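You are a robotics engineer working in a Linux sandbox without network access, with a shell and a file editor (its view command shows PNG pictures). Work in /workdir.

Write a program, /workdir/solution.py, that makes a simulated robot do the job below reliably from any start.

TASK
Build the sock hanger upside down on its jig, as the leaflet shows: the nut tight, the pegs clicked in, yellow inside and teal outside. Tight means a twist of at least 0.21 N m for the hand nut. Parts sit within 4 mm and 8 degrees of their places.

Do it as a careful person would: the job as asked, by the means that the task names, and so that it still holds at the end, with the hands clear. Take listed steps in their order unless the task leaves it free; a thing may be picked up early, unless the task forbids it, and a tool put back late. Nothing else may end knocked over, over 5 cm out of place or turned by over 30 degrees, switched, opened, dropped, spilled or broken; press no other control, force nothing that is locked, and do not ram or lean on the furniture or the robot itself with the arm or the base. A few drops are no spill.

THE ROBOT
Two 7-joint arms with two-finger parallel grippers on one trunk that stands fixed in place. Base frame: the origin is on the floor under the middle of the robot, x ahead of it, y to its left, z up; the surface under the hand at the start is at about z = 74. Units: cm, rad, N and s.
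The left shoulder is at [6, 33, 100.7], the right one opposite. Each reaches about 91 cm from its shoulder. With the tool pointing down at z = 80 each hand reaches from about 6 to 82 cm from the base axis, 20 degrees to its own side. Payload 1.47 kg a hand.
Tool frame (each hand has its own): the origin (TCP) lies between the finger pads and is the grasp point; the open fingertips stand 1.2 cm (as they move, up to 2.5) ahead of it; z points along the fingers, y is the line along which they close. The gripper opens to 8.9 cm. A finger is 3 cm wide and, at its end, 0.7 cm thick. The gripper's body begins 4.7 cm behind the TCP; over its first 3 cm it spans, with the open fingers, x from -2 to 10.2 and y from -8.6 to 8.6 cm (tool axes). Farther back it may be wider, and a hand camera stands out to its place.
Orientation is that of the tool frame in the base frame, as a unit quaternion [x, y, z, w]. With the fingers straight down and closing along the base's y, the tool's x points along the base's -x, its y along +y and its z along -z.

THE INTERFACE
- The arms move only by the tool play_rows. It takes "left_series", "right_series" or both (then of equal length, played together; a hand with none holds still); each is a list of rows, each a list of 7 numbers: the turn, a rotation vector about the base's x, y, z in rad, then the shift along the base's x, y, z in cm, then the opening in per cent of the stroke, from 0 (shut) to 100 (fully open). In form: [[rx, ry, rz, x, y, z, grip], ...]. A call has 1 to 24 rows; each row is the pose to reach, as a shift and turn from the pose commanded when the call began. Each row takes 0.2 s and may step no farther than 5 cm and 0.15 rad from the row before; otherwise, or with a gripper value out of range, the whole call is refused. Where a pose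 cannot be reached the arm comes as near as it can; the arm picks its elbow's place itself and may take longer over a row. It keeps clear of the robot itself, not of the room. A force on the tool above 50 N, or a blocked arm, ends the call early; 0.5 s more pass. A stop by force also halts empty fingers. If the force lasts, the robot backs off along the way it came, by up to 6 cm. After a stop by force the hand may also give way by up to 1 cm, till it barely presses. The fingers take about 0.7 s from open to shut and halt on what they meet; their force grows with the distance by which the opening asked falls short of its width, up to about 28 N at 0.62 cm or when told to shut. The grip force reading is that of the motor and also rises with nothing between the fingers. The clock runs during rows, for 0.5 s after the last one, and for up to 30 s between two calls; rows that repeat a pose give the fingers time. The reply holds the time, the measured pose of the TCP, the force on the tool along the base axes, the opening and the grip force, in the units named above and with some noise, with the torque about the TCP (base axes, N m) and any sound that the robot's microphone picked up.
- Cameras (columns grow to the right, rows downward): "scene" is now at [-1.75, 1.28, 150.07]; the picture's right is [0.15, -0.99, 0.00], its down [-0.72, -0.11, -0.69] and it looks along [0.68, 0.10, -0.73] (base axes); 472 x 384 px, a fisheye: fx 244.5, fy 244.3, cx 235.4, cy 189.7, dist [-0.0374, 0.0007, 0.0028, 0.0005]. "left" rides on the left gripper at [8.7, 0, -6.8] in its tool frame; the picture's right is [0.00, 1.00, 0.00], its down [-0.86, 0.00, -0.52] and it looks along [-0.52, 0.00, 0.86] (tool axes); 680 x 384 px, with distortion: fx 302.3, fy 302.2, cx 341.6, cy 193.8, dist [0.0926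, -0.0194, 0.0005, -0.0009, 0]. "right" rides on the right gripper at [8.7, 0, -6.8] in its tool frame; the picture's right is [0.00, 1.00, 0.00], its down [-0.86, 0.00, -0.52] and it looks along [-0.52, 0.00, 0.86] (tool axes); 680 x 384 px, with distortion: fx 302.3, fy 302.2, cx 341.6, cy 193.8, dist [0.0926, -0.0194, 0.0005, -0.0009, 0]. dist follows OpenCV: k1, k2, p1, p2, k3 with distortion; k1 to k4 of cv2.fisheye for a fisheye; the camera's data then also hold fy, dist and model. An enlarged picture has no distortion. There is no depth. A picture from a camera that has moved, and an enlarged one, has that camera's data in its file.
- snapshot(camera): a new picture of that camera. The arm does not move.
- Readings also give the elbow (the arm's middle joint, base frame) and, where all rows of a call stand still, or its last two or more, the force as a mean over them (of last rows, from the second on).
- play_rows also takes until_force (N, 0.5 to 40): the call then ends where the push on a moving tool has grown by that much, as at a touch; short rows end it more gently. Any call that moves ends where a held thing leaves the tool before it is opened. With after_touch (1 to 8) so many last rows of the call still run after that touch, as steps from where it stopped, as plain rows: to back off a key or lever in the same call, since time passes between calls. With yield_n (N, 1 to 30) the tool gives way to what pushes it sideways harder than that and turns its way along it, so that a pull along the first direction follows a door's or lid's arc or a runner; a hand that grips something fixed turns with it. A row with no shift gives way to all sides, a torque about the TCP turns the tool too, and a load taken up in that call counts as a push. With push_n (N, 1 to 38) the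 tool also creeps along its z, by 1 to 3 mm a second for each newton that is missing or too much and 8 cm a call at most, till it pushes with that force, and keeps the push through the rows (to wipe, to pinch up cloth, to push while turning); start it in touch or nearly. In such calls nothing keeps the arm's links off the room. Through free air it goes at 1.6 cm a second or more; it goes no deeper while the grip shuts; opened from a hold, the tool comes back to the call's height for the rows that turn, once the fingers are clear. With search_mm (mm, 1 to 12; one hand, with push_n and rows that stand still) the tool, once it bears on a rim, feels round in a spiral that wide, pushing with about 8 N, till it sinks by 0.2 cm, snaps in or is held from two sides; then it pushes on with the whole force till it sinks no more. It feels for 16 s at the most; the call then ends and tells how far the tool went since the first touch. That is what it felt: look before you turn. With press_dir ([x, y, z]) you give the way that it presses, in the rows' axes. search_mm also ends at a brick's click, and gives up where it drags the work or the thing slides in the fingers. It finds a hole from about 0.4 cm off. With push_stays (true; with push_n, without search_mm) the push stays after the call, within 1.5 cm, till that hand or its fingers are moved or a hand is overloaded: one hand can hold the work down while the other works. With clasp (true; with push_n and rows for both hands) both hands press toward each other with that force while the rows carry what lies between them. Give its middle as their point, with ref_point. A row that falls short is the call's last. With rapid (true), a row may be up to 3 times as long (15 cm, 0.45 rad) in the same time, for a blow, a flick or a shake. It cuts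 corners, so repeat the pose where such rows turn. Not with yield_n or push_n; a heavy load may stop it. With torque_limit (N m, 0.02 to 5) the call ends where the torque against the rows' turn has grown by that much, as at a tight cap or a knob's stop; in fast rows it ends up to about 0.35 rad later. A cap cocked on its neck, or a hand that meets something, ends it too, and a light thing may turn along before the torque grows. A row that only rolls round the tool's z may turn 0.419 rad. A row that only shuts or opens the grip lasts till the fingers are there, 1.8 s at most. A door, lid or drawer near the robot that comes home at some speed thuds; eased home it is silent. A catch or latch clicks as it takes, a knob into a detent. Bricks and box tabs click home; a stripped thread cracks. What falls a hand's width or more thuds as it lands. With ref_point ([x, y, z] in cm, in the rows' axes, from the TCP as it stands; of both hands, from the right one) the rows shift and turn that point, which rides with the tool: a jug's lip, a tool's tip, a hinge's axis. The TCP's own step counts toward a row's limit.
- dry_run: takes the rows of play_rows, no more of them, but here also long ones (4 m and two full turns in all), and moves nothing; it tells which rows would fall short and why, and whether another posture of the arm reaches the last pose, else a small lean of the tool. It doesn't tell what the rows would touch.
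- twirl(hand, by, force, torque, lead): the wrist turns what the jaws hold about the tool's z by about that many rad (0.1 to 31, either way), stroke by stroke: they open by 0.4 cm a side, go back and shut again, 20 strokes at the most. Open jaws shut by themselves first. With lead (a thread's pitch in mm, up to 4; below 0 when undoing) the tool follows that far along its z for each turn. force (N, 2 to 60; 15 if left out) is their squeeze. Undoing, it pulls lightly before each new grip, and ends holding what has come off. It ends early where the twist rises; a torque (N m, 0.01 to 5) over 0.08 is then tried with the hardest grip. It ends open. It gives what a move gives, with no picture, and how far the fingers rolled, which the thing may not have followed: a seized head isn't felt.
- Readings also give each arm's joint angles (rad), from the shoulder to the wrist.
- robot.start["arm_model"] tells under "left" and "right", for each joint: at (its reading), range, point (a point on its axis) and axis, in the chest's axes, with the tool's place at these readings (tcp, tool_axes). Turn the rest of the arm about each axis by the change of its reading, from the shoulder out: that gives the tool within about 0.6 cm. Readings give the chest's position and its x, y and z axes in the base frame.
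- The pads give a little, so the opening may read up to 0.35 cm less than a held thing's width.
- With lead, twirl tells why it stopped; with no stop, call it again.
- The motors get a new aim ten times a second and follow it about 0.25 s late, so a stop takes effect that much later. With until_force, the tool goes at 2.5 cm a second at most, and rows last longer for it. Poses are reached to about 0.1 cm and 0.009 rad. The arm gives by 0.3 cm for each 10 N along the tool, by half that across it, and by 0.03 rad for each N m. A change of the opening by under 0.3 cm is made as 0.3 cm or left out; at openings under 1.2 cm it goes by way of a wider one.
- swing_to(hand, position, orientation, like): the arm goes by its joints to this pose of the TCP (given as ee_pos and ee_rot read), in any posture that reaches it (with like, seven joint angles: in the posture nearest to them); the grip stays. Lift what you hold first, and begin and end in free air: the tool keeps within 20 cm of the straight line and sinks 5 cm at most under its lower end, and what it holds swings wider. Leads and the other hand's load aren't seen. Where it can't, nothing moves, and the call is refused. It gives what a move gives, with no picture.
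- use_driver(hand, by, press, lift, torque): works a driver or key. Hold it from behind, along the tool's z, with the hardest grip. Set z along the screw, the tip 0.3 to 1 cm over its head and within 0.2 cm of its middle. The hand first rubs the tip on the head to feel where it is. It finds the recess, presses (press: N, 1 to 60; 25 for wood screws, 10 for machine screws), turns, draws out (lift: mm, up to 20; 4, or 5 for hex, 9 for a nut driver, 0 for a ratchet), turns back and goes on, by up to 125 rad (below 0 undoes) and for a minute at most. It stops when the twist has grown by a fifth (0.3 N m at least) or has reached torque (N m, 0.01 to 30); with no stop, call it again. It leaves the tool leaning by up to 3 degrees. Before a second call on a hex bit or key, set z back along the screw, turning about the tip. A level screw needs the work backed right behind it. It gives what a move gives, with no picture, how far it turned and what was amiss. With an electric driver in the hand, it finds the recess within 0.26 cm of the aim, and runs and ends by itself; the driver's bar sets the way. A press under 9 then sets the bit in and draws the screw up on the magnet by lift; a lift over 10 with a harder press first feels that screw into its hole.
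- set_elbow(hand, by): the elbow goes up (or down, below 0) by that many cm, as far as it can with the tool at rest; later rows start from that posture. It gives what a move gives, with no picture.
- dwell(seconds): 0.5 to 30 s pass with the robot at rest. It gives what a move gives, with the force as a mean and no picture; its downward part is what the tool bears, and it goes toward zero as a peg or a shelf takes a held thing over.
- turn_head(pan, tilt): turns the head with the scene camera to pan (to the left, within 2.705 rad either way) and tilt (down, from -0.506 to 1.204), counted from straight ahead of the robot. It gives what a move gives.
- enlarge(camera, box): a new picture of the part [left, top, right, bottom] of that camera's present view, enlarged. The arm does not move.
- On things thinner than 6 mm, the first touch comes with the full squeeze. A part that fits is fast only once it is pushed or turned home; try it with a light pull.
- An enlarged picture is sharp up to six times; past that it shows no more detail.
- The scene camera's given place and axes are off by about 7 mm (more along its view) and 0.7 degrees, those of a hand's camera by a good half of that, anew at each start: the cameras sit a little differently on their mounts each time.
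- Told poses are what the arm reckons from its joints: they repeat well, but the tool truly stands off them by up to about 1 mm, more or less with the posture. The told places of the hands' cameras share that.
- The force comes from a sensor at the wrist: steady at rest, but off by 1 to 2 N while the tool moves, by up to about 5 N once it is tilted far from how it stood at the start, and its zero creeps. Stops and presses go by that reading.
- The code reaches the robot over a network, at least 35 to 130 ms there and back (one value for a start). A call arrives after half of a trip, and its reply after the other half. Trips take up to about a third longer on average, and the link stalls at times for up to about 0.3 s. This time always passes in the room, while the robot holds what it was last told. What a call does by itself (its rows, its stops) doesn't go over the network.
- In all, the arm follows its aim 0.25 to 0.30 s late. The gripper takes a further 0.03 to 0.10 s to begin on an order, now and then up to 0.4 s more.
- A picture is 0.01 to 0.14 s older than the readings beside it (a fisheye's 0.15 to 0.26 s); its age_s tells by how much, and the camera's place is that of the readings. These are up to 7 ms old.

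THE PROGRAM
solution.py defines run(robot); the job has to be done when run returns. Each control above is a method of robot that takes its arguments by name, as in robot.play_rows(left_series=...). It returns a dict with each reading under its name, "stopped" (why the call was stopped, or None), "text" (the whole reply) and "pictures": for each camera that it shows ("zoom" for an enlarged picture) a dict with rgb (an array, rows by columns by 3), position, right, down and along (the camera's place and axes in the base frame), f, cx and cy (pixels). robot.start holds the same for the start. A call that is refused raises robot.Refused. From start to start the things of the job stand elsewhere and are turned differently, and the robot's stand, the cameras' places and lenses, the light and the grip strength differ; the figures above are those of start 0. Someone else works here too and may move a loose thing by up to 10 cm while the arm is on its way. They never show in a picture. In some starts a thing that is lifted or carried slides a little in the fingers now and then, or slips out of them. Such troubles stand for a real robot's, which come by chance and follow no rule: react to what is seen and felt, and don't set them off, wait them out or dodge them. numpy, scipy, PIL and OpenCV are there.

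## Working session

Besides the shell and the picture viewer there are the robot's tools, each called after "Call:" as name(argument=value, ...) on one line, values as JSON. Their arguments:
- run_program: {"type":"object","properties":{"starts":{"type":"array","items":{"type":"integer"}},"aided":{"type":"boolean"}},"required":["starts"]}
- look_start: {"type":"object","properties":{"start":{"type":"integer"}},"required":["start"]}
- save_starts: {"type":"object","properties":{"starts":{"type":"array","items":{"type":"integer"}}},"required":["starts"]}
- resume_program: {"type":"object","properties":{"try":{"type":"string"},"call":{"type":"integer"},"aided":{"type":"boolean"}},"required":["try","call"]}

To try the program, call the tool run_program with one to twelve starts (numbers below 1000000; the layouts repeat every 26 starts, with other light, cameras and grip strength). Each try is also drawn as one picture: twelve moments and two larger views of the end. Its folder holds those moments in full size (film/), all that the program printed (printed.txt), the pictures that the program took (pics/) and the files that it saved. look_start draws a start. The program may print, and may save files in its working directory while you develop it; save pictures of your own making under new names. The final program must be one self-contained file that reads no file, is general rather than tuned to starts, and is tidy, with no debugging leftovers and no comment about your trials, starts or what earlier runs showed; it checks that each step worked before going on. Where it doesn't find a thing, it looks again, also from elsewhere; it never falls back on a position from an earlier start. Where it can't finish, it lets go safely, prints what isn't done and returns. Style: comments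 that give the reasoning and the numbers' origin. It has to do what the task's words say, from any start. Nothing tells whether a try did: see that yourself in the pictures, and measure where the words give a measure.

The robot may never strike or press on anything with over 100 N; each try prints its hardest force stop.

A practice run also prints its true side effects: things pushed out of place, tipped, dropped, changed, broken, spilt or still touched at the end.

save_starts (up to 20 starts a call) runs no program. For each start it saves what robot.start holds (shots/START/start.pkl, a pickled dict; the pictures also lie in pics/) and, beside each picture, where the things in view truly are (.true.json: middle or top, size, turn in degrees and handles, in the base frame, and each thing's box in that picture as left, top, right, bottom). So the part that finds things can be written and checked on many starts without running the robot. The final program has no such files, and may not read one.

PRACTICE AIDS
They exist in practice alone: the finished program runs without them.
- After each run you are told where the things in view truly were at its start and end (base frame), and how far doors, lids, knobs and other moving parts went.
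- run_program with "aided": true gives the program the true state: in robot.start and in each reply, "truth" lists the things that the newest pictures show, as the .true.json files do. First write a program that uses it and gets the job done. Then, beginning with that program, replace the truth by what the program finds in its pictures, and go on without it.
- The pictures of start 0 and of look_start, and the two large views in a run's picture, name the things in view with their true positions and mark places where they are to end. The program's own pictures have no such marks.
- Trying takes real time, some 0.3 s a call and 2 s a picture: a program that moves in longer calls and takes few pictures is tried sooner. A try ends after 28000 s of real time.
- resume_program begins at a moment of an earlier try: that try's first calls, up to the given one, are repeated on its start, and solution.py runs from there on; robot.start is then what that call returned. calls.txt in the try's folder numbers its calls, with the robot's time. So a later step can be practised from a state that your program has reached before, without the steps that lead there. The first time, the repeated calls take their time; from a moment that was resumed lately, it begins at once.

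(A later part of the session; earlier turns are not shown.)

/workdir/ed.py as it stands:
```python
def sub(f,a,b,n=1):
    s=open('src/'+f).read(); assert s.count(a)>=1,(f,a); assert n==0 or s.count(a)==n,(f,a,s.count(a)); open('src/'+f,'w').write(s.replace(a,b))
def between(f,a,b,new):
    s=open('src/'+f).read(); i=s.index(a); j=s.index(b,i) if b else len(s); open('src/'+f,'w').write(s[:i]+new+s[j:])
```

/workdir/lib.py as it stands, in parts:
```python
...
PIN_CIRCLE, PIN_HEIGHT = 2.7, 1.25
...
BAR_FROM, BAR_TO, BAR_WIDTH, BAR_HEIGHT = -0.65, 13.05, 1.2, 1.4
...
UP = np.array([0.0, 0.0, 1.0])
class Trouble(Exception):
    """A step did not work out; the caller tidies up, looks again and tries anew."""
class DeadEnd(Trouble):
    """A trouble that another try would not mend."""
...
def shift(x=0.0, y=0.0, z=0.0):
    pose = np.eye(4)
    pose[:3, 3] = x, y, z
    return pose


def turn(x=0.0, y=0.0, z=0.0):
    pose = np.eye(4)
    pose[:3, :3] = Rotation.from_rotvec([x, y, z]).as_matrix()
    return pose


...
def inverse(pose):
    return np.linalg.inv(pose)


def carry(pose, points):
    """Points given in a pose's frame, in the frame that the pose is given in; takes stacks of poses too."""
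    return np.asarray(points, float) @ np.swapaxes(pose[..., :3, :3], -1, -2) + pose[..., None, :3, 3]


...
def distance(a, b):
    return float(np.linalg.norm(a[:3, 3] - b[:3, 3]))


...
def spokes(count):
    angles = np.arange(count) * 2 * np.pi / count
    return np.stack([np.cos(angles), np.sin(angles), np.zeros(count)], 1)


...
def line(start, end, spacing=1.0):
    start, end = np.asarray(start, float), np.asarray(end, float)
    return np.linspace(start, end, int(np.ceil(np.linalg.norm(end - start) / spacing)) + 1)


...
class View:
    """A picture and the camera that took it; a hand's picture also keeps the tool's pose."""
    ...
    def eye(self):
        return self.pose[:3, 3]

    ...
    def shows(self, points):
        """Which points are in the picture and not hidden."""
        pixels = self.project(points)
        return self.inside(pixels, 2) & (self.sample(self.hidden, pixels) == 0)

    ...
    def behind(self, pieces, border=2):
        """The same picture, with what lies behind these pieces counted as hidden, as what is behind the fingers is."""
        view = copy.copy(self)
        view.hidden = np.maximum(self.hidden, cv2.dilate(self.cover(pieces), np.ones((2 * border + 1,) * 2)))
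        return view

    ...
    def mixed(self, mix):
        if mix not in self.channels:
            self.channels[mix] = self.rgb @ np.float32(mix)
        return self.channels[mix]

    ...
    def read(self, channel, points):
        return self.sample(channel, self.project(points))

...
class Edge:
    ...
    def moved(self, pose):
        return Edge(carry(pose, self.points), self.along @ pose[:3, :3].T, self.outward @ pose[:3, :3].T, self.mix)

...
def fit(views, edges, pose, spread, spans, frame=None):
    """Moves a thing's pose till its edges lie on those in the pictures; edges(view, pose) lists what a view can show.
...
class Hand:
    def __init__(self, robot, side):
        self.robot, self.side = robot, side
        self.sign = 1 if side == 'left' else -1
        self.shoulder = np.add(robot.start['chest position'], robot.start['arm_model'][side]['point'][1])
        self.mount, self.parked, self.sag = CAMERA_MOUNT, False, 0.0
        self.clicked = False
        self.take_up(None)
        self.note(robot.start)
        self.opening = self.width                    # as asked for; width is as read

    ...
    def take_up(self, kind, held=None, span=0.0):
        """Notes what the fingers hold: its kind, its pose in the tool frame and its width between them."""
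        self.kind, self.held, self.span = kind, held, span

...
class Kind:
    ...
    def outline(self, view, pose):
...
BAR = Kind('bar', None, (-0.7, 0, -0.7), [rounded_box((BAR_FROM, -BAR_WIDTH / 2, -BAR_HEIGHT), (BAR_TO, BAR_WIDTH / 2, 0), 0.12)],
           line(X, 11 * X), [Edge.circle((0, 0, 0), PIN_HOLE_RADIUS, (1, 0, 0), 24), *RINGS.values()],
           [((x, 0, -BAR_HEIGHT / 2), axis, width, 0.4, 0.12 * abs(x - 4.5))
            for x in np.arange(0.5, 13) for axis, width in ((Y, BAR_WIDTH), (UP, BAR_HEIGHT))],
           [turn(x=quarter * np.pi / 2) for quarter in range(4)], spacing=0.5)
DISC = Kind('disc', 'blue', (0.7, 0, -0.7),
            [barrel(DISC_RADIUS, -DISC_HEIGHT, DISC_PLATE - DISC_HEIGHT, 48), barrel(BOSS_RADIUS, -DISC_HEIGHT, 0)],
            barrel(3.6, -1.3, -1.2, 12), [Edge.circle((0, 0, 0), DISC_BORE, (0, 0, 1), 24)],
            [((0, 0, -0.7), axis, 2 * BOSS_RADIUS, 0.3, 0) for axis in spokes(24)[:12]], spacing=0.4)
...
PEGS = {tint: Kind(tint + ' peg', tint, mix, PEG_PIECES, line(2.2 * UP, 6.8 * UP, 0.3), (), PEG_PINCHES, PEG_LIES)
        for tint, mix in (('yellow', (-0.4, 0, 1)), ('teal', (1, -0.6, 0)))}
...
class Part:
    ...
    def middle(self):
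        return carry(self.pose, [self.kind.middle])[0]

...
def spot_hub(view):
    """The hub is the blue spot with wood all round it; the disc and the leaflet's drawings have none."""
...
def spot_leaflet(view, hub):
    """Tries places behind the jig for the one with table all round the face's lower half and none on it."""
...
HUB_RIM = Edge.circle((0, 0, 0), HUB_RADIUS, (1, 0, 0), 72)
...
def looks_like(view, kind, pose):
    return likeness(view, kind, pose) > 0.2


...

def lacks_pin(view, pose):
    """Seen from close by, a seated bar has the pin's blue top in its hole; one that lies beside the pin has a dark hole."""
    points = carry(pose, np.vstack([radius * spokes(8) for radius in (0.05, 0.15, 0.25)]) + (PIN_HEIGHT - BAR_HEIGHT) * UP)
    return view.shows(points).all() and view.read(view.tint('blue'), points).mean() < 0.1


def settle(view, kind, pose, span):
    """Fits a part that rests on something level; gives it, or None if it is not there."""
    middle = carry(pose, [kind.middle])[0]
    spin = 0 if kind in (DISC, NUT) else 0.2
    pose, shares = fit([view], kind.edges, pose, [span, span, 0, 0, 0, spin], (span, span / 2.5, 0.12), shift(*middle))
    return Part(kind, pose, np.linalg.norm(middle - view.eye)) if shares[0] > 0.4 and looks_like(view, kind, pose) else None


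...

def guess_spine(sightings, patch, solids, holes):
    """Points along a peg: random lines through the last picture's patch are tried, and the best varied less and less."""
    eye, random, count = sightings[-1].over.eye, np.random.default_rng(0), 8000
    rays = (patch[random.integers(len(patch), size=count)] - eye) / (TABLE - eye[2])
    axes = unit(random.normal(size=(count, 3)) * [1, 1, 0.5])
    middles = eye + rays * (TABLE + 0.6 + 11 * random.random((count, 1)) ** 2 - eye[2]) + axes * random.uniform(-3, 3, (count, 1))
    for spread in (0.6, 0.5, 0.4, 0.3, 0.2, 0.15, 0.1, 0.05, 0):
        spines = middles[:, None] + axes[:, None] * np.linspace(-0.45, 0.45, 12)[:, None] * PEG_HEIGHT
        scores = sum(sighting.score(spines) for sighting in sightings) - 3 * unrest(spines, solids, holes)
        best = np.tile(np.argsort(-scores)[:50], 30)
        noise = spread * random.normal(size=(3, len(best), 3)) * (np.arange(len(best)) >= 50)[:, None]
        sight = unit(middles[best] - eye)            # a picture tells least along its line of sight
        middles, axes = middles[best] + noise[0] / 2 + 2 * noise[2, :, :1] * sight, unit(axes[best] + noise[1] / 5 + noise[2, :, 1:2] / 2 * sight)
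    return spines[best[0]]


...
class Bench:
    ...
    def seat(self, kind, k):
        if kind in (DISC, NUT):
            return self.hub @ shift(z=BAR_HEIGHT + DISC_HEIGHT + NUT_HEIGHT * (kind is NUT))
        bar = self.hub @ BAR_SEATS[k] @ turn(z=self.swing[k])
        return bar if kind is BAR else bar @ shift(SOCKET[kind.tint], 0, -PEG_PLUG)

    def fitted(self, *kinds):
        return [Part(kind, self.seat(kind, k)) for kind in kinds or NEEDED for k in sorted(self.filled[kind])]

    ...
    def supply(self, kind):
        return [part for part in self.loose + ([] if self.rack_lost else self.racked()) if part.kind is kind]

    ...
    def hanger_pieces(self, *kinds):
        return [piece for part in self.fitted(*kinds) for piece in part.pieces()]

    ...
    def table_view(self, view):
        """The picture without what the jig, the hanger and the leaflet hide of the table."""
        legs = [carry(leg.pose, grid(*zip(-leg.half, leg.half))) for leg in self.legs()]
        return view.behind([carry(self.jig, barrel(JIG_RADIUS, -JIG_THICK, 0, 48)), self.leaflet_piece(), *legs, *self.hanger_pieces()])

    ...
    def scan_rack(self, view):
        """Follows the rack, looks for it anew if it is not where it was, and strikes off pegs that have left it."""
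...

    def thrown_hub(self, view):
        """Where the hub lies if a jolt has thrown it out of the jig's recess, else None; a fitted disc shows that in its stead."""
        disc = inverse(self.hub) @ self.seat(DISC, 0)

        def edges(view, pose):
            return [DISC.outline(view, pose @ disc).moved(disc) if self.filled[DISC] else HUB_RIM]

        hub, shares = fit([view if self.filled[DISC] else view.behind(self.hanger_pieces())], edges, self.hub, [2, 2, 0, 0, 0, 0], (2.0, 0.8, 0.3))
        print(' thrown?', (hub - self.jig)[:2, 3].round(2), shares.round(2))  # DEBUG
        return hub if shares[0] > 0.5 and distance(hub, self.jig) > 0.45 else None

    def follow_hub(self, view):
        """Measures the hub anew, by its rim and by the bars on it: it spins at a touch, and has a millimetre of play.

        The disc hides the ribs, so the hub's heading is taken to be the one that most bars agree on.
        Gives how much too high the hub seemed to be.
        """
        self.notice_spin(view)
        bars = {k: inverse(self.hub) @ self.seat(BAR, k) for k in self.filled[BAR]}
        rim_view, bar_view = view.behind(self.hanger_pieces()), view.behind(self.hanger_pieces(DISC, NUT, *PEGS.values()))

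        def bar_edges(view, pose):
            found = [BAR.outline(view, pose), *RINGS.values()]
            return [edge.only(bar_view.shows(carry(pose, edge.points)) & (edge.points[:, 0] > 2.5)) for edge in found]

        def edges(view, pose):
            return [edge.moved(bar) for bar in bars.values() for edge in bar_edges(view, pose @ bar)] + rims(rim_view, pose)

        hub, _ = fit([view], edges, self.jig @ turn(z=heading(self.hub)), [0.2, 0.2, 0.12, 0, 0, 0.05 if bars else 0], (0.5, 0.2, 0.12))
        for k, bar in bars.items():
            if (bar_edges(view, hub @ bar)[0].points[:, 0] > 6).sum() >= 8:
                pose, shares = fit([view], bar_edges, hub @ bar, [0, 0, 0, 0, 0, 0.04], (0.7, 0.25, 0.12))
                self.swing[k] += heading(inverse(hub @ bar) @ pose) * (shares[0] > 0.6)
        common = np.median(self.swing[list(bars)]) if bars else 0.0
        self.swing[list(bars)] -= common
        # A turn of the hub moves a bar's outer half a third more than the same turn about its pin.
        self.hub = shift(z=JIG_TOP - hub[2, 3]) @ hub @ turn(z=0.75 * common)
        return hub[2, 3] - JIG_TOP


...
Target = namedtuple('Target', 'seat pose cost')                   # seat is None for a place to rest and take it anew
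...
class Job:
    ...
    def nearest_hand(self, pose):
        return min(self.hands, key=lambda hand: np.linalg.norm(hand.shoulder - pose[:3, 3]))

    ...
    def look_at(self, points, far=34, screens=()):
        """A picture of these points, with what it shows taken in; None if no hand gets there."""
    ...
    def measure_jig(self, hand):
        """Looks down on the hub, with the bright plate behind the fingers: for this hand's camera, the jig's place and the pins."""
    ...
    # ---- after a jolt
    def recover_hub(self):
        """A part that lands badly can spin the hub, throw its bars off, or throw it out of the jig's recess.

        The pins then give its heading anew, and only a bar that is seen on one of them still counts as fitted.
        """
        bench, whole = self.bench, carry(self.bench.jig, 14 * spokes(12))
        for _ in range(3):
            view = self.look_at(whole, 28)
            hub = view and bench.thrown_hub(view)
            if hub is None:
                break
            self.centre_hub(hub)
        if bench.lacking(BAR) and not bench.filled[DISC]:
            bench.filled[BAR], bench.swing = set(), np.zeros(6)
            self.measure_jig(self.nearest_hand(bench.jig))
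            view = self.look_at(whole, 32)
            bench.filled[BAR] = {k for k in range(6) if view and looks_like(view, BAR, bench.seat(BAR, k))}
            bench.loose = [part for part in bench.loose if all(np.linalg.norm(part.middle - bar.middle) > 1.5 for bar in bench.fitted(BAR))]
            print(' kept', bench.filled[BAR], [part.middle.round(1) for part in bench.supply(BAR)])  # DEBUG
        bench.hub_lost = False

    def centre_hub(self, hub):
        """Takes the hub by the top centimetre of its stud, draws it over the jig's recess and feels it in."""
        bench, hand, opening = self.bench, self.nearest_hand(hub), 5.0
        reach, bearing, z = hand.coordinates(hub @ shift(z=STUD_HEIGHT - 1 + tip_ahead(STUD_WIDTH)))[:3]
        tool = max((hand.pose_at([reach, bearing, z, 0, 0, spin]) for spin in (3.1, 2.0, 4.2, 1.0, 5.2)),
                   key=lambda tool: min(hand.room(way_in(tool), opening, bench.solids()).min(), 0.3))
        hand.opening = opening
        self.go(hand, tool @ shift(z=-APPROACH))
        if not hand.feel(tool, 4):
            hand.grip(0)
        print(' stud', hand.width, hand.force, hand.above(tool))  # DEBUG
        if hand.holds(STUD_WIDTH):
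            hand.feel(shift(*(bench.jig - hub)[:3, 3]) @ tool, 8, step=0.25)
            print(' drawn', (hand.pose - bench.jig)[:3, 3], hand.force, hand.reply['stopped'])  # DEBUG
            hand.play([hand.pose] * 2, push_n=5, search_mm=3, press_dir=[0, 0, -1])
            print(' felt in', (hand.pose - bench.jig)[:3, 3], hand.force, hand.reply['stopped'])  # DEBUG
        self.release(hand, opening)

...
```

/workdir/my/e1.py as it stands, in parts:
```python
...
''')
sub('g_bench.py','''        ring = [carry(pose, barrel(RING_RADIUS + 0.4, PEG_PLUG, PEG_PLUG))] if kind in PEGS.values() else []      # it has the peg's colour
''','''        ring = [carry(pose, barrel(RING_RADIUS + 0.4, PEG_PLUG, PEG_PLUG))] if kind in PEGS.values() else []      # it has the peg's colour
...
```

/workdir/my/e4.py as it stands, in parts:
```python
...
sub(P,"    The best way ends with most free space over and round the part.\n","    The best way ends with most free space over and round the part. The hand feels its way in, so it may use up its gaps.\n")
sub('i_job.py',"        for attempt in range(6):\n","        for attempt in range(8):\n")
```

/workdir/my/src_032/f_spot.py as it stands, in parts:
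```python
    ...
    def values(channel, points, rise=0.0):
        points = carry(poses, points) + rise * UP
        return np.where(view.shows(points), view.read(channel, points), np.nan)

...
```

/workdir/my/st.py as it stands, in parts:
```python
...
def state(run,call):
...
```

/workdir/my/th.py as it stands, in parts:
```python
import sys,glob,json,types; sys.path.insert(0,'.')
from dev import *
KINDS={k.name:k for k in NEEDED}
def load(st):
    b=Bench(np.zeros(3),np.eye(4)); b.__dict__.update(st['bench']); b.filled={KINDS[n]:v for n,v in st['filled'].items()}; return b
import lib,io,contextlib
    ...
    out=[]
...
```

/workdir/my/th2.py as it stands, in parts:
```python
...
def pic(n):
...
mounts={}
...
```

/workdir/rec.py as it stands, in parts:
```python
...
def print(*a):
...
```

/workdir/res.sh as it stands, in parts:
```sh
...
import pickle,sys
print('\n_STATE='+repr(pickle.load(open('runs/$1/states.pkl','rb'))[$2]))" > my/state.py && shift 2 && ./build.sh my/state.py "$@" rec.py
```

View /workdir/my/mont.png

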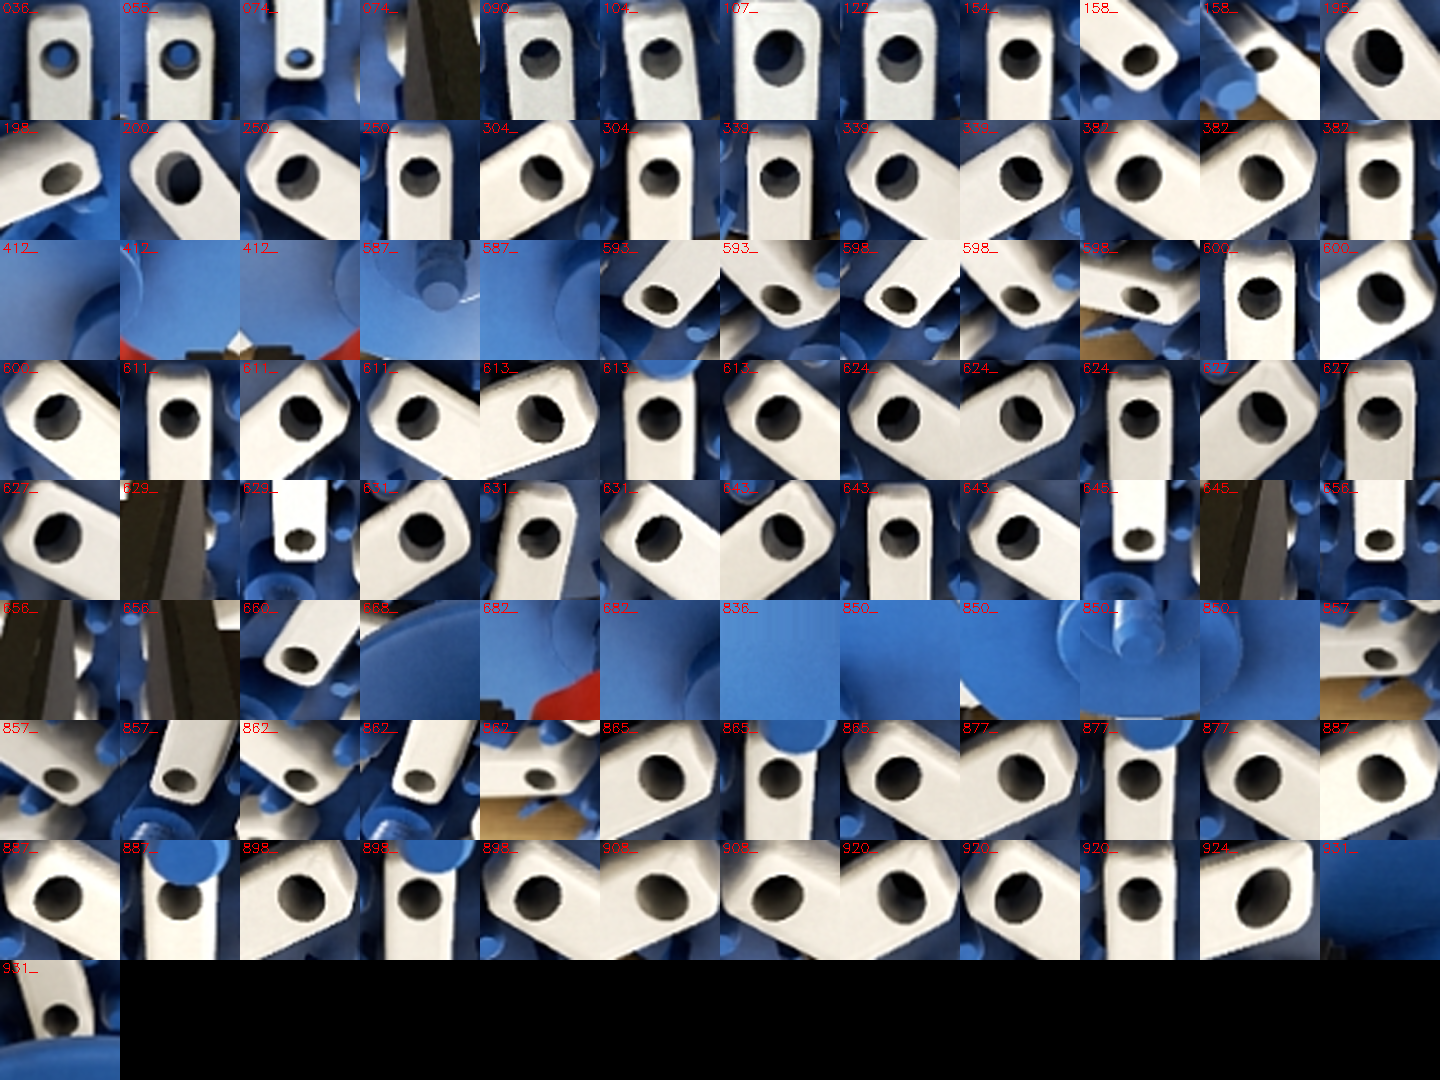

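```bash
cd /workdir && python3 my/th3.py runs/041_start2* | sed 's/\/0.00//g; s/.*|//' | tr '\n' ';'; echo; python3 - <<'EOF'
from ed import *
between('f_spot.py','def lacks_pin(view, pose):','def settle(view, kind, pose, span):','''def lacks_pin(view, pose):
    """A seated bar has the pin's blue top in its hole: blue exceeds red there by 0.2 to 0.6 of the bar's white. An empty hole is dark."""
    hole = carry(pose, np.vstack([radius * spokes(8) for radius in (0.05, 0.15, 0.25)]) + (PIN_HEIGHT - BAR_HEIGHT) * UP)
    pin = np.sort(view.read(view.mixed((-1, 0, 1)), hole))[-8:].mean()
    return view.shows(hole).all() and pin < 0.14 * view.read(view.mixed((0, 0, 1)), carry(pose, line(X, 2 * X))).mean()


''')
between('i_job.py','    def recover_hub(self):','    def centre_hub(self, hub):','''    def recover_hub(self):
        """A part that lands badly can spin the hub, throw its bars off, or throw it out of the jig's recess.

        Only a bar that shows its pin then counts as fitted; where none does, the bare pins give the hub's heading anew.
        """
        bench = self.bench
        for _ in range(4):
            view = self.look_at(carry(bench.jig, 7 * spokes(12)), 26)
            hub = view and bench.thrown_hub(view)
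            if hub is not None:
                self.centre_hub(hub)
            elif view:
                break
        else:
            raise Trouble('the hub does not go back into the jig')
        if not bench.filled[DISC]:
            bench.follow_hub(view)
            bench.count_bars(view)
            print(' kept', bench.filled[BAR], [part.middle.round(1) for part in bench.supply(BAR)])  # DEBUG
            if not bench.filled[BAR]:
                self.measure_jig(self.nearest_hand(bench.jig))
        bench.hub_lost = False

''')
between('g_bench.py','    def thrown_hub(self, view):','    def follow_hub(self, view):','''    def count_bars(self, view):
        """Takes those bars to be fitted, and no others, that a close picture of the hub shows on their pins."""
        seats = [self.seat(BAR, k) for k in range(6)]
        seated = np.array([looks_like(view, BAR, seat) and not lacks_pin(view, seat) for seat in seats])
        self.filled[BAR], self.swing = set(np.flatnonzero(seated).tolist()), self.swing * seated
        self.loose = [part for part in self.loose if all(np.linalg.norm(part.middle - bar.middle) > 1.5 for bar in self.fitted(BAR))]

    def thrown_hub(self, view):
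        """Where the hub lies if a jolt has thrown it out of the jig's recess, else None; a fitted disc shows that in its stead."""
        disc = inverse(self.hub) @ self.seat(DISC, 0)

        def edges(view, pose):
            return [DISC.outline(view, pose @ disc).moved(disc) if self.filled[DISC] else HUB_RIM]

        fits = [fit([view], edges, self.hub @ shift(*start), [2, 2, 0, 0, 0, 0], (0.8, 0.3)) for start in [0 * X, *1.2 * spokes(6)]]
        hub, shares = max(fits, key=lambda fitted: fitted[1][0])
        print(' thrown?', (hub - self.jig)[:2, 3].round(2), shares.round(2))  # DEBUG
        return hub if shares[0] > 0.5 and distance(hub, self.jig) > 0.45 else None

''')
EOF
cat src/[a-m]_*.py > lib.py; python3 my/th.py runs/041_start20[2-4] runs/041_start21[0,3-9]; python3 my/th4.py | head -7
```

```text
 far 0.27 0.23 0.16 0.19 0.23 0.23; far 0.25 0.20 0.21 0.23 0.26 0.26; far 0.24 0.29 0.20 0.24 0.24 0.31; far 0.27 0.24 0.25 0.18 0.30 0.28; far 0.29 0.24 0.25 0.27 0.28 0.23; far 0.28 0.26 0.27 0.25 0.27 0.28; far 0.32 0.25 0.25 0.25 0.29 0.27; far 0.27 0.27 0.25 0.29 0.25 0.29; far 0.25 0.25 0.26 0.27 0.26 0.24; far 0.32 0.36 0.32 0.34 0.36 0.32; far 0.17 0.21 0.20 0.18 0.15 0.18; far 0.17 0.18 0.22 0.20 0.19 0.19;
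202 5r18 [-0.1  0.01] [0.71] 6r40 [-0.21 0.21] [0.58] 6Dr19 [0.1 0.14] [1.] 6Dr22 [0.03 0.22] [1.]
203 2r28 [0.19 0.1 ] [0.81] 6r40 [0.26 0.1 ] [0.58]
204 6r40 [0.15 0.12] [0.62] 6Dr19 [0.15 0.07] [1.]
210 6r40 [-0.13 -0.16] [0.67]
213 6r40 [-0.06 0.13] [0.67] 6Dr19 [ 0.17 -0.05] [1.]
214 6r40 [-0.08 0.01] [0.62] 6Dr20 [-0.02 -0.03] [1.]
215 6r40 [-0.11 -0.05] [0.61] 6Dr19 [-0.  0.04] [1.]
216 4r19 [-0.09 -0.14] [0.82] 6r40 [-0.24 -0.33] [0.61]
217 6r40 [-0.15 0.03] [0.67] 6Dr18 [ 0.05 -0.01] [1.]
218 2r40 [-0.01 -0.07] [0.88] 6r40 [-0.1  0.05] [0.68] 6Dr20 [0.01 0.07] [1.]
219 6r40 [-0.24 0.01] [0.57] 6Dr20 [0.  0.05] [1.]
[ 45.977 -11.078  81.659] [0.875 0.957]
29.499999999999996
093_left thrown? [ 0.26 -1.36] [0.74]
095_left thrown? [-0.25 -1.27] [0.64]
097_left thrown? [ 0.17 -1.36] [0.78]
104_left thrown? [ 0.4  -1.45] [0.85]
188_right thrown? [ 0.08 -0.01] [0.85]
```

```bash
cd /workdir && python3 - <<'EOF'
from ed import *
sub('g_bench.py','''        disc = inverse(self.hub) @ self.seat(DISC, 0)

        def edges''','''        disc = inverse(self.hub) @ self.seat(DISC, 0)
        view = view if self.filled[DISC] else view.behind(self.hanger_pieces())

        def edges''')
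EOF
cat src/[a-m]_*.py > lib.py; python3 my/th.py runs/041_start21[0,6,9]; python3 my/th4.py | head -7
cat > my/mk308.py <<'EOF'
import sys; sys.path.insert(0,'my')
from th2 import *
sv=View(pic('006_scene')); cen=spot_hub(sv); lf=spot_leaflet(sv,cen); b.leaflet=shift(*c-cen)@lf
b.hub=b.jig@turn(z=np.radians(32)); b.filled[BAR]={1,4,5}
for n in ('011_right','019_left'): b.scan_rack(b.table_view(view(n)))
b.traces=[]; print(b.rack_lost,b.rack[:3,3],b.leaflet[:3,3])
am=pickle.load(open('shots/22/start.pkl','rb'))['arm_model']
st=dict(call=72,arm_model=am,hands=[(mounts['right'],0.0,True,3.0),(mounts['left'],0.0,False,2.4)],
  bench={k:v for k,v in b.__dict__.items() if k not in('loose','filled','sightings')},loose=[],filled={k.name:v for k,v in b.filled.items()})
open('my/state.py','w').write('\n_STATE='+repr(pickle.dumps(st))+'\n')
EOF
python3 my/mk308.py; cat > my/x308.py <<'EOF'

_pick0,_put0,_rel0=Job.pick,Job.put,Job.release
def _pick(self,kind):
    if not hasattr(self,'began'):
        self.began=True; hand=self.hands[1]; hand.take_up(BAR,np.eye(4),1.2)
        def put(hand,target): del self.put; return target
        def release(hand): del self.release; hand.take_up(None)
        self.put,self.release=put,release
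        return hand,Target(0,self.bench.seat(BAR,0),0)
    if kind in PEGS.values(): raise DeadEnd('the test ends before the pegs')
    return _pick0(self,kind)
Job.pick=_pick
EOF
./build.sh my/state.py my/x308.py rec.py
```

```text
210 6r40 [-0.2 -0.15] [0.92]
216 4r19 [-0.09 -0.14] [0.98] 6r40 [-0.23 -0.33] [0.97]
219 6r40 [-0.13 0.1 ] [0.92] 6Dr20 [0.  0.05] [1.]
[ 45.977 -11.078  81.659] [0.875 0.957]
29.499999999999996
093_left thrown? [ 0.27 -1.33] [0.94]
095_left thrown? [-0.35 -1.17] [0.7]
097_left thrown? [-0.01 -1.41] [0.81]
104_left thrown? [ 0.37 -1.44] [0.78]
188_right thrown? [0.1 0. ] [0.91]
[ 45.977 -11.078  81.659] [0.875 0.957]
29.499999999999996
False [ 34.935 -35.029  74.7  ] [ 73.477 -10.078  74.   ]
```

Call:
resume_program(try="048_start308", call=72, aided=false)

```text
start 308: the program ran to its end; ended at 989 s after 456 calls; force stops 0; side effects: none; picture: runs/049_start308/film.png
truly, at the start (base frame, cm): hanger arm middle [34.3, 14.4, 74.7], turned 52.0 degrees; hanger arm middle [46.3, 15.1, 74.7], turned 105.0 degrees; hanger arm middle [41.6, 17.6, 74.7], turned 91.0 degrees; hanger arm middle [65.2, -9.1, 74.7], turned -116.0 degrees; hanger arm middle [57.2, 20.0, 74.7], turned 99.0 degrees; hanger arm middle [61.0, 7.3, 74.7], turned -155.0 degrees; locking disc middle [36.7, -58.4, 74.8], turned -70.0 degrees; hand nut middle [56.3, -52.8, 74.7], turned 162.0 degrees; yellow swivel peg middle [28.6, -30.5, 78.3], turned -89.0 degrees; yellow swivel peg middle [28.7, -35.0, 78.3], turned -89.0 degrees; yellow swivel peg middle [28.8, -39.5, 78.3], turned -89.0 degrees; yellow swivel peg middle [32.8, -30.4, 78.3], turned -89.0 degrees; yellow swivel peg middle [32.9, -34.9, 78.3], turned -89.0 degrees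; yellow swivel peg middle [33.0, -39.4, 78.3], turned -89.0 degrees; teal swivel peg middle [37.0, -30.4, 78.3], turned -89.0 degrees; teal swivel peg middle [37.1, -34.9, 78.3], turned -89.0 degrees
truly, at the end (base frame, cm): hanger arm middle [53.2, -16.2, 82.4], turned -35.0 degrees; hanger arm middle [54.0, -7.3, 82.4], turned 26.0 degrees; hanger arm middle [38.8, -6.0, 82.4], turned 146.0 degrees; hanger arm middle [38.0, -14.8, 82.4], turned -154.0 degrees; hanger arm middle [45.2, -19.9, 82.4], turned -94.0 degrees; hanger arm middle [46.8, -2.3, 82.4], turned 86.0 degrees; locking disc middle [46.1, -11.1, 83.9], turned -17.0 degrees; hand nut middle [46.0, -11.1, 85.4], turned -146.0 degrees; yellow swivel peg middle [28.6, -30.5, 78.3], turned -89.0 degrees; yellow swivel peg middle [28.7, -35.0, 78.3], turned -89.0 degrees; yellow swivel peg middle [28.8, -39.5, 78.3], turned -89.0 degrees; yellow swivel peg middle [32.8, -30.4, 78.3], turned -89.0 degrees; yellow swivel peg middle [32.9, -34.9, 78.3], turned -89.0 degrees; yellow swivel peg middle [33.0, -39.4, 78.3], turned -89.0 degrees; teal swivel peg middle [37.0, -30.4, 78.3], turned -89.0 degrees; teal swivel peg middle [37.1, -34.9, 78.3], turned -89.0 degrees
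Trouble: the bar is not on its pin
Trouble: the bar does not go on
Not finished: the test ends before the pegs. Still to be fitted: 6 x yellow peg, 6 x teal peg
```

```bash
cd /workdir && grep -v "stroke\|twist\| hold" runs/049_start308/dbg.txt | cut -c1-190 | head -150
```

```text
@ 73 bar cpu 1
 after False [ 45.9  -11.04] 32.4 sag 0.03 swing [0. 0. 0. 0. 0. 0.]
Trouble: the bar is not on its pin
 inspect True [] [] 32.9 [0. 0. 0. 0. 0. 0.]
 thrown? [ 0.05 -1.2 ] [0.82]
 stud 0.94 [ 0.25 -0.05  0.23] -0.015355158791550139
 drawn [0.01346848 0.02822183 6.19      ] [ 0.  -0.2 -0.2] None
 felt in [-0.22653152 -0.21177817  5.7       ] [-1.54 -0.63  4.42] stopped in row 2 (right hand): it sank and bears again, or is held from two sides; the commanded pose is now the measured o
 thrown? [0.09 0.04] [0.92]
 kept {0} [array([ 57.8, -32.2,  74.7]), array([65.2, -9. , 74.7]), array([34.4, 14.4, 74.7]), array([ 55.9, -20.1,  82.4]), array([44.6, -2. , 82.4])]
@ 96 bar cpu 11
pick bar right [ 55.8  -20.02  82.38] -146.0 lean 0.00 open 2.9 cost 0.0 seat 3 t 194.8
 aim [-0.01 -0.03  0.07] [-0.002  0.006 -0.003] hub [ 46.   -11.08] 32.9 sag 0.00
 down 1.19 [ 0.3 -0.2  0.5] None
 search 0.04 [0.21, -0.3, -1.1] ): it sank and bears again, or is held from two sides; the com
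 after True [ 46.09 -11.03] 34.8 sag 0.03 swing [ 0.  0.  0. -0.  0.  0.]
Trouble: the bar is not on its pin
 inspect True [] [] 34.3 [ 0.  0.  0. -0.  0.  0.]
 thrown? [0.08 0.09] [0.88]
 kept set() [array([65.2, -9. , 74.7]), array([ 58. , -32.3,  74.7]), array([34.4, 14.4, 74.7]), array([44.5, -2. , 82.4]), array([53. , -5.9, 83. ]), array([ 39. , -16.2,  82.4])]
jig right [ 46.15 -11.05  81.65] [0.6  0.87]
heading 14.0 [ 0.1   0.08 -0.09]
@ 120 bar cpu 21
pick bar right [ 38.9  -16.15  82.38] -147.2 lean 0.00 open 2.9 cost 0.0 seat 3 t 233.1
 aim [-0.16  0.03 -0.11] [-0.003 -0.002 -0.004] hub [ 46.03 -11.02] 14.0 sag -0.02
 down 0.10 [ 0.3 -0.2  0.2] None
 after True [ 46.07 -10.99] 13.9 sag -0.01 swing [0. 0. 0. 0. 0. 0.]
@ 134 bar cpu 23
pick bar right [53.23 -5.85 82.98] 30.7 lean 0.15 open 2.9 cost 0.3 seat 0 t 255.9
 aim [-0.13 -0.2   0.07] [-0.    -0.012  0.011] hub [ 46.06 -11.07] 13.9 sag -0.02
 down 1.11 [-0.2 -0.9  0.2] None
 search 1.05 [0.04, 0.15, -0.03] 
 aim [0.22 0.05 0.08] [ 0.006 -0.03  -0.013] hub [ 46.07 -11.07] 13.9 sag 0.02
 down 1.74 [-0.1 -1.   0.3] None
 aim [-0.13  0.1   0.03] [-0.049 -0.04  -0.001] hub [ 46.04 -11.05] 13.9 sag -0.02
 down 1.84 [ 0.1 -0.3  0.4] None
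 aim [-0.02  0.09 -0.04] [-0.006 -0.007 -0.001] hub [ 46.02 -11.05] 13.9 sag -0.03
 down 1.87 [-0.6 -0.5  0.9] None
Trouble: the bar does not go on
 aim [ 0.01 -0.02 -0.01] [-0.005 -0.002  0.005] hub [ 46.02 -11.05] 13.9 sag -0.03
 down 0.15 [-0.4  1.1  1. ] None
 inspect True [] [] 11.4 [0. 0. 0. 0. 0. 0.]
 thrown? [ 0.22 -0.99] [0.81]
 stud 0.94 [ 0.07 -0.15 -0.09] 0.05158520062991556
 drawn [-0.0122278   0.06153827  6.1769404 ] [ 0.  -0.2 -0.2] None
 felt in [ 0.1377722  -0.01846173  5.7269404 ] [0.04 0.24 4.55] stopped in row 2 (right hand): it sank and bears again, or is held from two sides; the commanded pose is now the measured one
 thrown? [-0.06  0.  ] [0.97]
 kept set() [array([65.3, -9.3, 74.7]), array([ 57.9, -32.4,  74.7]), array([34.3, 14.3, 74.7]), array([24.7, 21.9, 74.7]), array([ 49.3, -23.4,  82.4]), array([44.5, -2. , 82.4])]
jig right [ 46.15 -11.05  81.77] [0.67 0.86]
heading 27.0 [ 0.1   0.08 -0.14]
@ 201 bar cpu 48
pick bar right [ 49.24 -23.34  82.38] -75.0 lean 0.00 open 2.9 cost 0.0 seat 4 t 380.8
 aim [-0.1   0.08  0.02] [ 0.004  0.001 -0.001] hub [ 46.07 -10.93] 27.0 sag 0.11
 down 1.17 [0.  0.  0.1] None
 search -0.01 [-0.2, -0.2, -1.17] ): it sank and bears again, or is held from two sides; the com
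 after True [ 46.04 -11.02] 26.6 sag 0.08 swing [0. 0. 0. 0. 0. 0.]
@ 216 bar cpu 50
pick bar right [44.43 -1.99 82.38] -18.7 lean 0.00 open 3.1 cost 0.7 seat None t 407.6
 aim [ 0.1   0.07 -0.06] [-0.004 -0.004 -0.005] hub [ 46.04 -11.02] 26.6 sag 0.08
 down 0.08 [ 0.5 -1.1  0.5] None
@ 231 bar cpu 53
pick bar right [ 59.44 -12.12  82.38] -2.3 lean 0.00 open 2.9 cost 0.0 seat 0 t 430.7
 aim [ 0.1  -0.11 -0.1 ] [-0.004  0.009 -0.008] hub [ 46.12 -11.06] 26.0 sag 0.05
 down 0.08 [ 0.2 -0.5  0.7] None
 after True [ 46.13 -11.06] 25.9 sag 0.02 swing [ 0.  0.  0.  0. -0.  0.]
@ 246 bar cpu 55
pick bar right [34.34 14.44 74.7 ] 52.3 lean 0.00 open 2.9 cost 0.0 seat 5 t 451.6
 aim [-0.06 -0.06  0.05] [0.008 0.005 0.003] hub [ 46.07 -11.11] 26.2 sag 0.05
 down 0.08 [ 0.1 -0.1  0.2] None
 after True [ 46.07 -11.09] 26.4 sag 0.06 swing [-0.4  0.   0.   0.   0.   0.1]
@ 260 bar cpu 56
pick bar right [65.23 -9.21 74.7 ] -115.9 lean 0.15 open 2.2 cost 1.2 seat 3 t 475.1
 aim [ 0.08 -0.06  0.02] [-0.011  0.026  0.007] hub [ 46.09 -11.04] 26.6 sag 0.07
 down 0.09 [0.2 0.2 0.8] None
 after True [ 46.12 -11.05] 26.6 sag 0.06 swing [-0.4  0.   0.  -0.   0.   0.1]
@ 274 bar cpu 58
pick bar right [ 58.08 -32.28  74.7 ] 21.1 lean 0.00 open 3.1 cost 0.4 seat None t 532.2
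 aim [-0.08  0.01 -0.03] [-0.006 -0.01   0.025] hub [ 46.12 -11.05] 26.6 sag 0.06
 down 0.05 [0.7 2.4 1.1] None
@ 303 bar cpu 67
pick bar right [32.94 -9.78 82.38] -2.5 lean 0.00 open 2.9 cost 0.0 seat 2 t 563.0
 aim [-0.06 -0.09 -0.08] [-0.004 -0.01   0.003] hub [ 46.07 -11.1 ] 26.7 sag 0.09
 down 0.01 [ 0.1 -0.3  0.3] None
 after True [ 46.12 -11.12] 26.6 sag 0.10 swing [-0.4  0.   0.  -0.   0.   0.1]
@ 319 bar cpu 70
pick bar right [ 78.54 -49.96  74.7 ] -178.3 lean 0.00 open 3.1 cost 1.0 seat None t 629.5
 aim [-0.09  0.06  0.01] [-0.001 -0.003  0.024] hub [ 46.12 -11.12] 26.6 sag 0.10
 down -0.02 [0.2 2.2 0.8] None
@ 355 bar cpu 88
pick bar left [33.12 -9.57 82.38] -2.1 lean 0.00 open 3.1 cost 0.4 seat None t 721.1
 aim [-0.04  0.2   0.01] [-0.019 -0.012  0.031] hub [ 46.12 -11.12] 26.6 sag 0.03
 down 0.19 [ 1.5 -0.5  0.6] None
@ 395 bar cpu 112
pick bar left [40.39  1.06 82.38] 115.6 lean 0.00 open 2.9 cost 0.0 seat 1 t 775.5
 aim [-0.05 -0.07  0.01] [ 0.006  0.001 -0.008] hub [ 46.05 -11.09] 26.7 sag 0.04
 down 0.01 [-0.1  0.1  0.1] None
 after True [ 46.05 -11.11] 26.7 sag 0.05 swing [-0.4 -0.2  0.1 -0.   0.   0.1]
 inspect True [] [0, 1, 2, 3, 4, 5] 26.7 [-0.7 -0.4  0.  -0.   0.1  0.2]
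@ 428 disc cpu 121
pick disc right [ 36.73 -58.46  74.8 ] 0.0 lean 0.00 open 4.7 cost 0.0 seat 0 t 804.6
 aim [0.33 0.06 0.11] [ 0.001  0.017 -0.007] hub [ 46.1  -11.14] 26.5 sag 0.09
 down 0.02 [0.1 0.  0.2] None
 after True [ 46.13 -11.13] 26.5 sag 0.10 swing [-0.1 -0.1  2.   0.1 -0.1  0.3]
@ 445 nut cpu 122
pick nut right [ 56.24 -52.88  74.7 ] -0.0 lean 0.00 open 5.0 cost 0.0 seat 0 t 828.4
 aim [-0.08 -0.    0.03] [ 0.002  0.008 -0.004] hub [ 46.13 -11.12] 26.5 sag 0.08
 down 1.27 [0.1 0.1 0.2] None
 inspect True [] [0, 1, 2, 3, 4, 5] 25.3 [-0.6  0.2  0.7  0.7 -0.2 -0.9]
@ 527 yellow peg cpu 125
Traceback (most recent call last):
  File "solution.py", line 2539, in build
    self.assemble()
    ~~~~~~~~~~~~~^^
  File "solution.py", line 2518, in assemble
    self.place(*self.pick(kind))
                ~~~~~~~~~^^^^^^
  File "solution.py", line 2592, in _tr
    print('@',_dump(self),kind.name,'cpu %.0f'%_tm.process_time()); return _transfer(self,kind)
                                                                           ~~~~~~~~~^^^^^^^^^^^
  File "solution.py", line 2564, in _pick
    if kind in PEGS.values(): raise DeadEnd('the test ends before the pegs')
                              ^^^^^^^^^^^^^^^^^^^^^^^^^^^^^^^^^^^^^^^^^^^^^^
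<run_path>.DeadEnd: the test ends before the pegs

Not finished: the test ends before the pegs. Still to be fitted: 6 x yellow peg, 6 x teal peg
```

```bash
cd /workdir && ls && md5sum solution.py my/final_048.py && wc -l src/*.py my/final_048.py && diff -r my/src_048 src | head -400
```

```text
__pycache__
base.py
build.sh
c2.py
c3.py
c4.py
c5.py
cal1.py
dev.py
ed.py
evb.py
ex1.py
ex2.py
ex3.py
ex4.py
ex5.py
ex6.py
ex7.py
exlib.py
feas.py
fg.py
final.sh
geo.py
lay.py
lay2.py
lib.py
mock.py
mont.py
my
p.sh
pics
rec.py
res.sh
runs
shots
solution.py
src
start0
sum.py
sw.py
t.py
t2.py
t3.py
tools_show.py
top.py
tr.py
why.py
7100520c1751429e632cca3da5b4fae3  solution.py
f5073ccb831fa86f53c05cdfd84ee98c  my/final_048.py
   142 src/a_head.py
   197 src/b_view.py
   325 src/c_hand.py
   124 src/d_parts.py
    71 src/e_jig.py
   241 src/f_spot.py
   108 src/f_stray.py
   284 src/g_bench.py
   338 src/h_plan.py
   722 src/i_job.py
  2450 my/final_048.py
  5002 total
diff -r my/src_048/a_head.py src/a_head.py
23,24c23,24
< RIB_END, RIB_HEIGHT = 4.6, 1.0
< STUD_HEIGHT = 4.65
---
> RIB_END = 4.6
> STUD_HEIGHT, STUD_WIDTH = 4.65, 1.0
28c28
< PIN_HOLE_RADIUS, SOCKET_RADIUS, RING_RADIUS = 0.385, 0.3, 0.52
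---
> PIN_HOLE_RADIUS, RING_RADIUS = 0.385, 0.52
diff -r my/src_048/c_hand.py src/c_hand.py
323a324,325
> 
> 
diff -r my/src_048/f_spot.py src/f_spot.py
44a45,51
> def lacks_pin(view, pose):
>     """A seated bar has the pin's blue top in its hole: blue exceeds red there by 0.2 to 0.6 of the bar's white. An empty hole is dark."""
>     hole = carry(pose, np.vstack([radius * spokes(8) for radius in (0.05, 0.15, 0.25)]) + (PIN_HEIGHT - BAR_HEIGHT) * UP)
>     pin = np.sort(view.read(view.mixed((-1, 0, 1)), hole))[-8:].mean()
>     return view.shows(hole).all() and pin < 0.14 * view.read(view.mixed((0, 0, 1)), carry(pose, line(X, 2 * X))).mean()
> 
> 
diff -r my/src_048/f_stray.py src/f_stray.py
1,2d0
< 
< 
108a107,108
> 
> 
diff -r my/src_048/g_bench.py src/g_bench.py
12c12
<         self.rack_lost = True
---
>         self.rack_lost, self.hub_lost = True, False
234a235,254
> 
>     def count_bars(self, view):
>         """Takes those bars to be fitted, and no others, that a close picture of the hub shows on their pins."""
>         seats = [self.seat(BAR, k) for k in range(6)]
>         seated = np.array([looks_like(view, BAR, seat) and not lacks_pin(view, seat) for seat in seats])
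>         self.filled[BAR], self.swing = set(np.flatnonzero(seated).tolist()), self.swing * seated
>         self.loose = [part for part in self.loose if all(np.linalg.norm(part.middle - bar.middle) > 1.5 for bar in self.fitted(BAR))]
> 
>     def thrown_hub(self, view):
>         """Where the hub lies if a jolt has thrown it out of the jig's recess, else None; a fitted disc shows that in its stead."""
>         disc = inverse(self.hub) @ self.seat(DISC, 0)
>         view = view if self.filled[DISC] else view.behind(self.hanger_pieces())
> 
>         def edges(view, pose):
>             return [DISC.outline(view, pose @ disc).moved(disc) if self.filled[DISC] else HUB_RIM]
> 
>         fits = [fit([view], edges, self.hub @ shift(*start), [2, 2, 0, 0, 0, 0], (0.8, 0.3)) for start in [0 * X, *1.2 * spokes(6)]]
>         hub, shares = max(fits, key=lambda fitted: fitted[1][0])
>         print(' thrown?', (hub - self.jig)[:2, 3].round(2), shares.round(2))  # DEBUG
>         return hub if shares[0] > 0.5 and distance(hub, self.jig) > 0.45 else None
diff -r my/src_048/h_plan.py src/h_plan.py
1,2d0
< 
< 
338a337,338
> 
> 
diff -r my/src_048/i_job.py src/i_job.py
1,2d0
< 
< 
107a106,108
>     def nearest_hand(self, pose):
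>         return min(self.hands, key=lambda hand: np.linalg.norm(hand.shoulder - pose[:3, 3]))
> 
247a249,290
>     # ---- after a jolt
>     def recover_hub(self):
>         """A part that lands badly can spin the hub, throw its bars off, or throw it out of the jig's recess.
> 
>         Only a bar that shows its pin then counts as fitted; where none does, the bare pins give the hub's heading anew.
>         """
>         bench = self.bench
>         for _ in range(4):
>             view = self.look_at(carry(bench.jig, 7 * spokes(12)), 26)
>             hub = view and bench.thrown_hub(view)
>             if hub is not None:
>                 self.centre_hub(hub)
>             elif view:
>                 break
>         else:
>             raise Trouble('the hub does not go back into the jig')
>         if not bench.filled[DISC]:
>             bench.follow_hub(view)
>             bench.count_bars(view)
>             print(' kept', bench.filled[BAR], [part.middle.round(1) for part in bench.supply(BAR)])  # DEBUG
>             if not bench.filled[BAR]:
>                 self.measure_jig(self.nearest_hand(bench.jig))
>         bench.hub_lost = False
> 
>     def centre_hub(self, hub):
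>         """Takes the hub by the top centimetre of its stud, draws it over the jig's recess and feels it in."""
>         bench, hand, opening = self.bench, self.nearest_hand(hub), 5.0
>         reach, bearing, z = hand.coordinates(hub @ shift(z=STUD_HEIGHT - 1 + tip_ahead(STUD_WIDTH)))[:3]
>         tool = max((hand.pose_at([reach, bearing, z, 0, 0, spin]) for spin in (3.1, 2.0, 4.2, 1.0, 5.2)),
>                    key=lambda tool: min(hand.room(way_in(tool), opening, bench.solids()).min(), 0.3))
>         hand.opening = opening
>         self.go(hand, tool @ shift(z=-APPROACH))
>         if not hand.feel(tool, 4):
>             hand.grip(0)
>         print(' stud', hand.width, hand.force, hand.above(tool))  # DEBUG
>         if hand.holds(STUD_WIDTH):
>             hand.feel(shift(*(bench.jig - hub)[:3, 3]) @ tool, 8, step=0.25)
>             print(' drawn', (hand.pose - bench.jig)[:3, 3], hand.force, hand.reply['stopped'])  # DEBUG
>             hand.play([hand.pose] * 2, push_n=5, search_mm=3, press_dir=[0, 0, -1])
>             print(' felt in', (hand.pose - bench.jig)[:3, 3], hand.force, hand.reply['stopped'])  # DEBUG
>         self.release(hand, opening)
> 
367c410,411
<             if plan_put(bench, hand, kind, hand.held, [target]) is None:
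---
>             blocked = target.seat is not None and not bench.vacant(kind, target.pose, 0.4)
>             if blocked or plan_put(bench, hand, kind, hand.held, [target]) is None:
382a427
>         bench.hub_lost |= kind not in PEGS.values()
524a570,573
>         if kind is BAR and lacks_pin(view, bench.seat(BAR, target.seat)):
>             bench.filled[BAR].remove(target.seat)
>             bench.hub_lost = True
>             raise Trouble('the bar is not on its pin')
635a685,687
>                 if bench.hub_lost:
>                     self.recover_hub()
>                     continue
```

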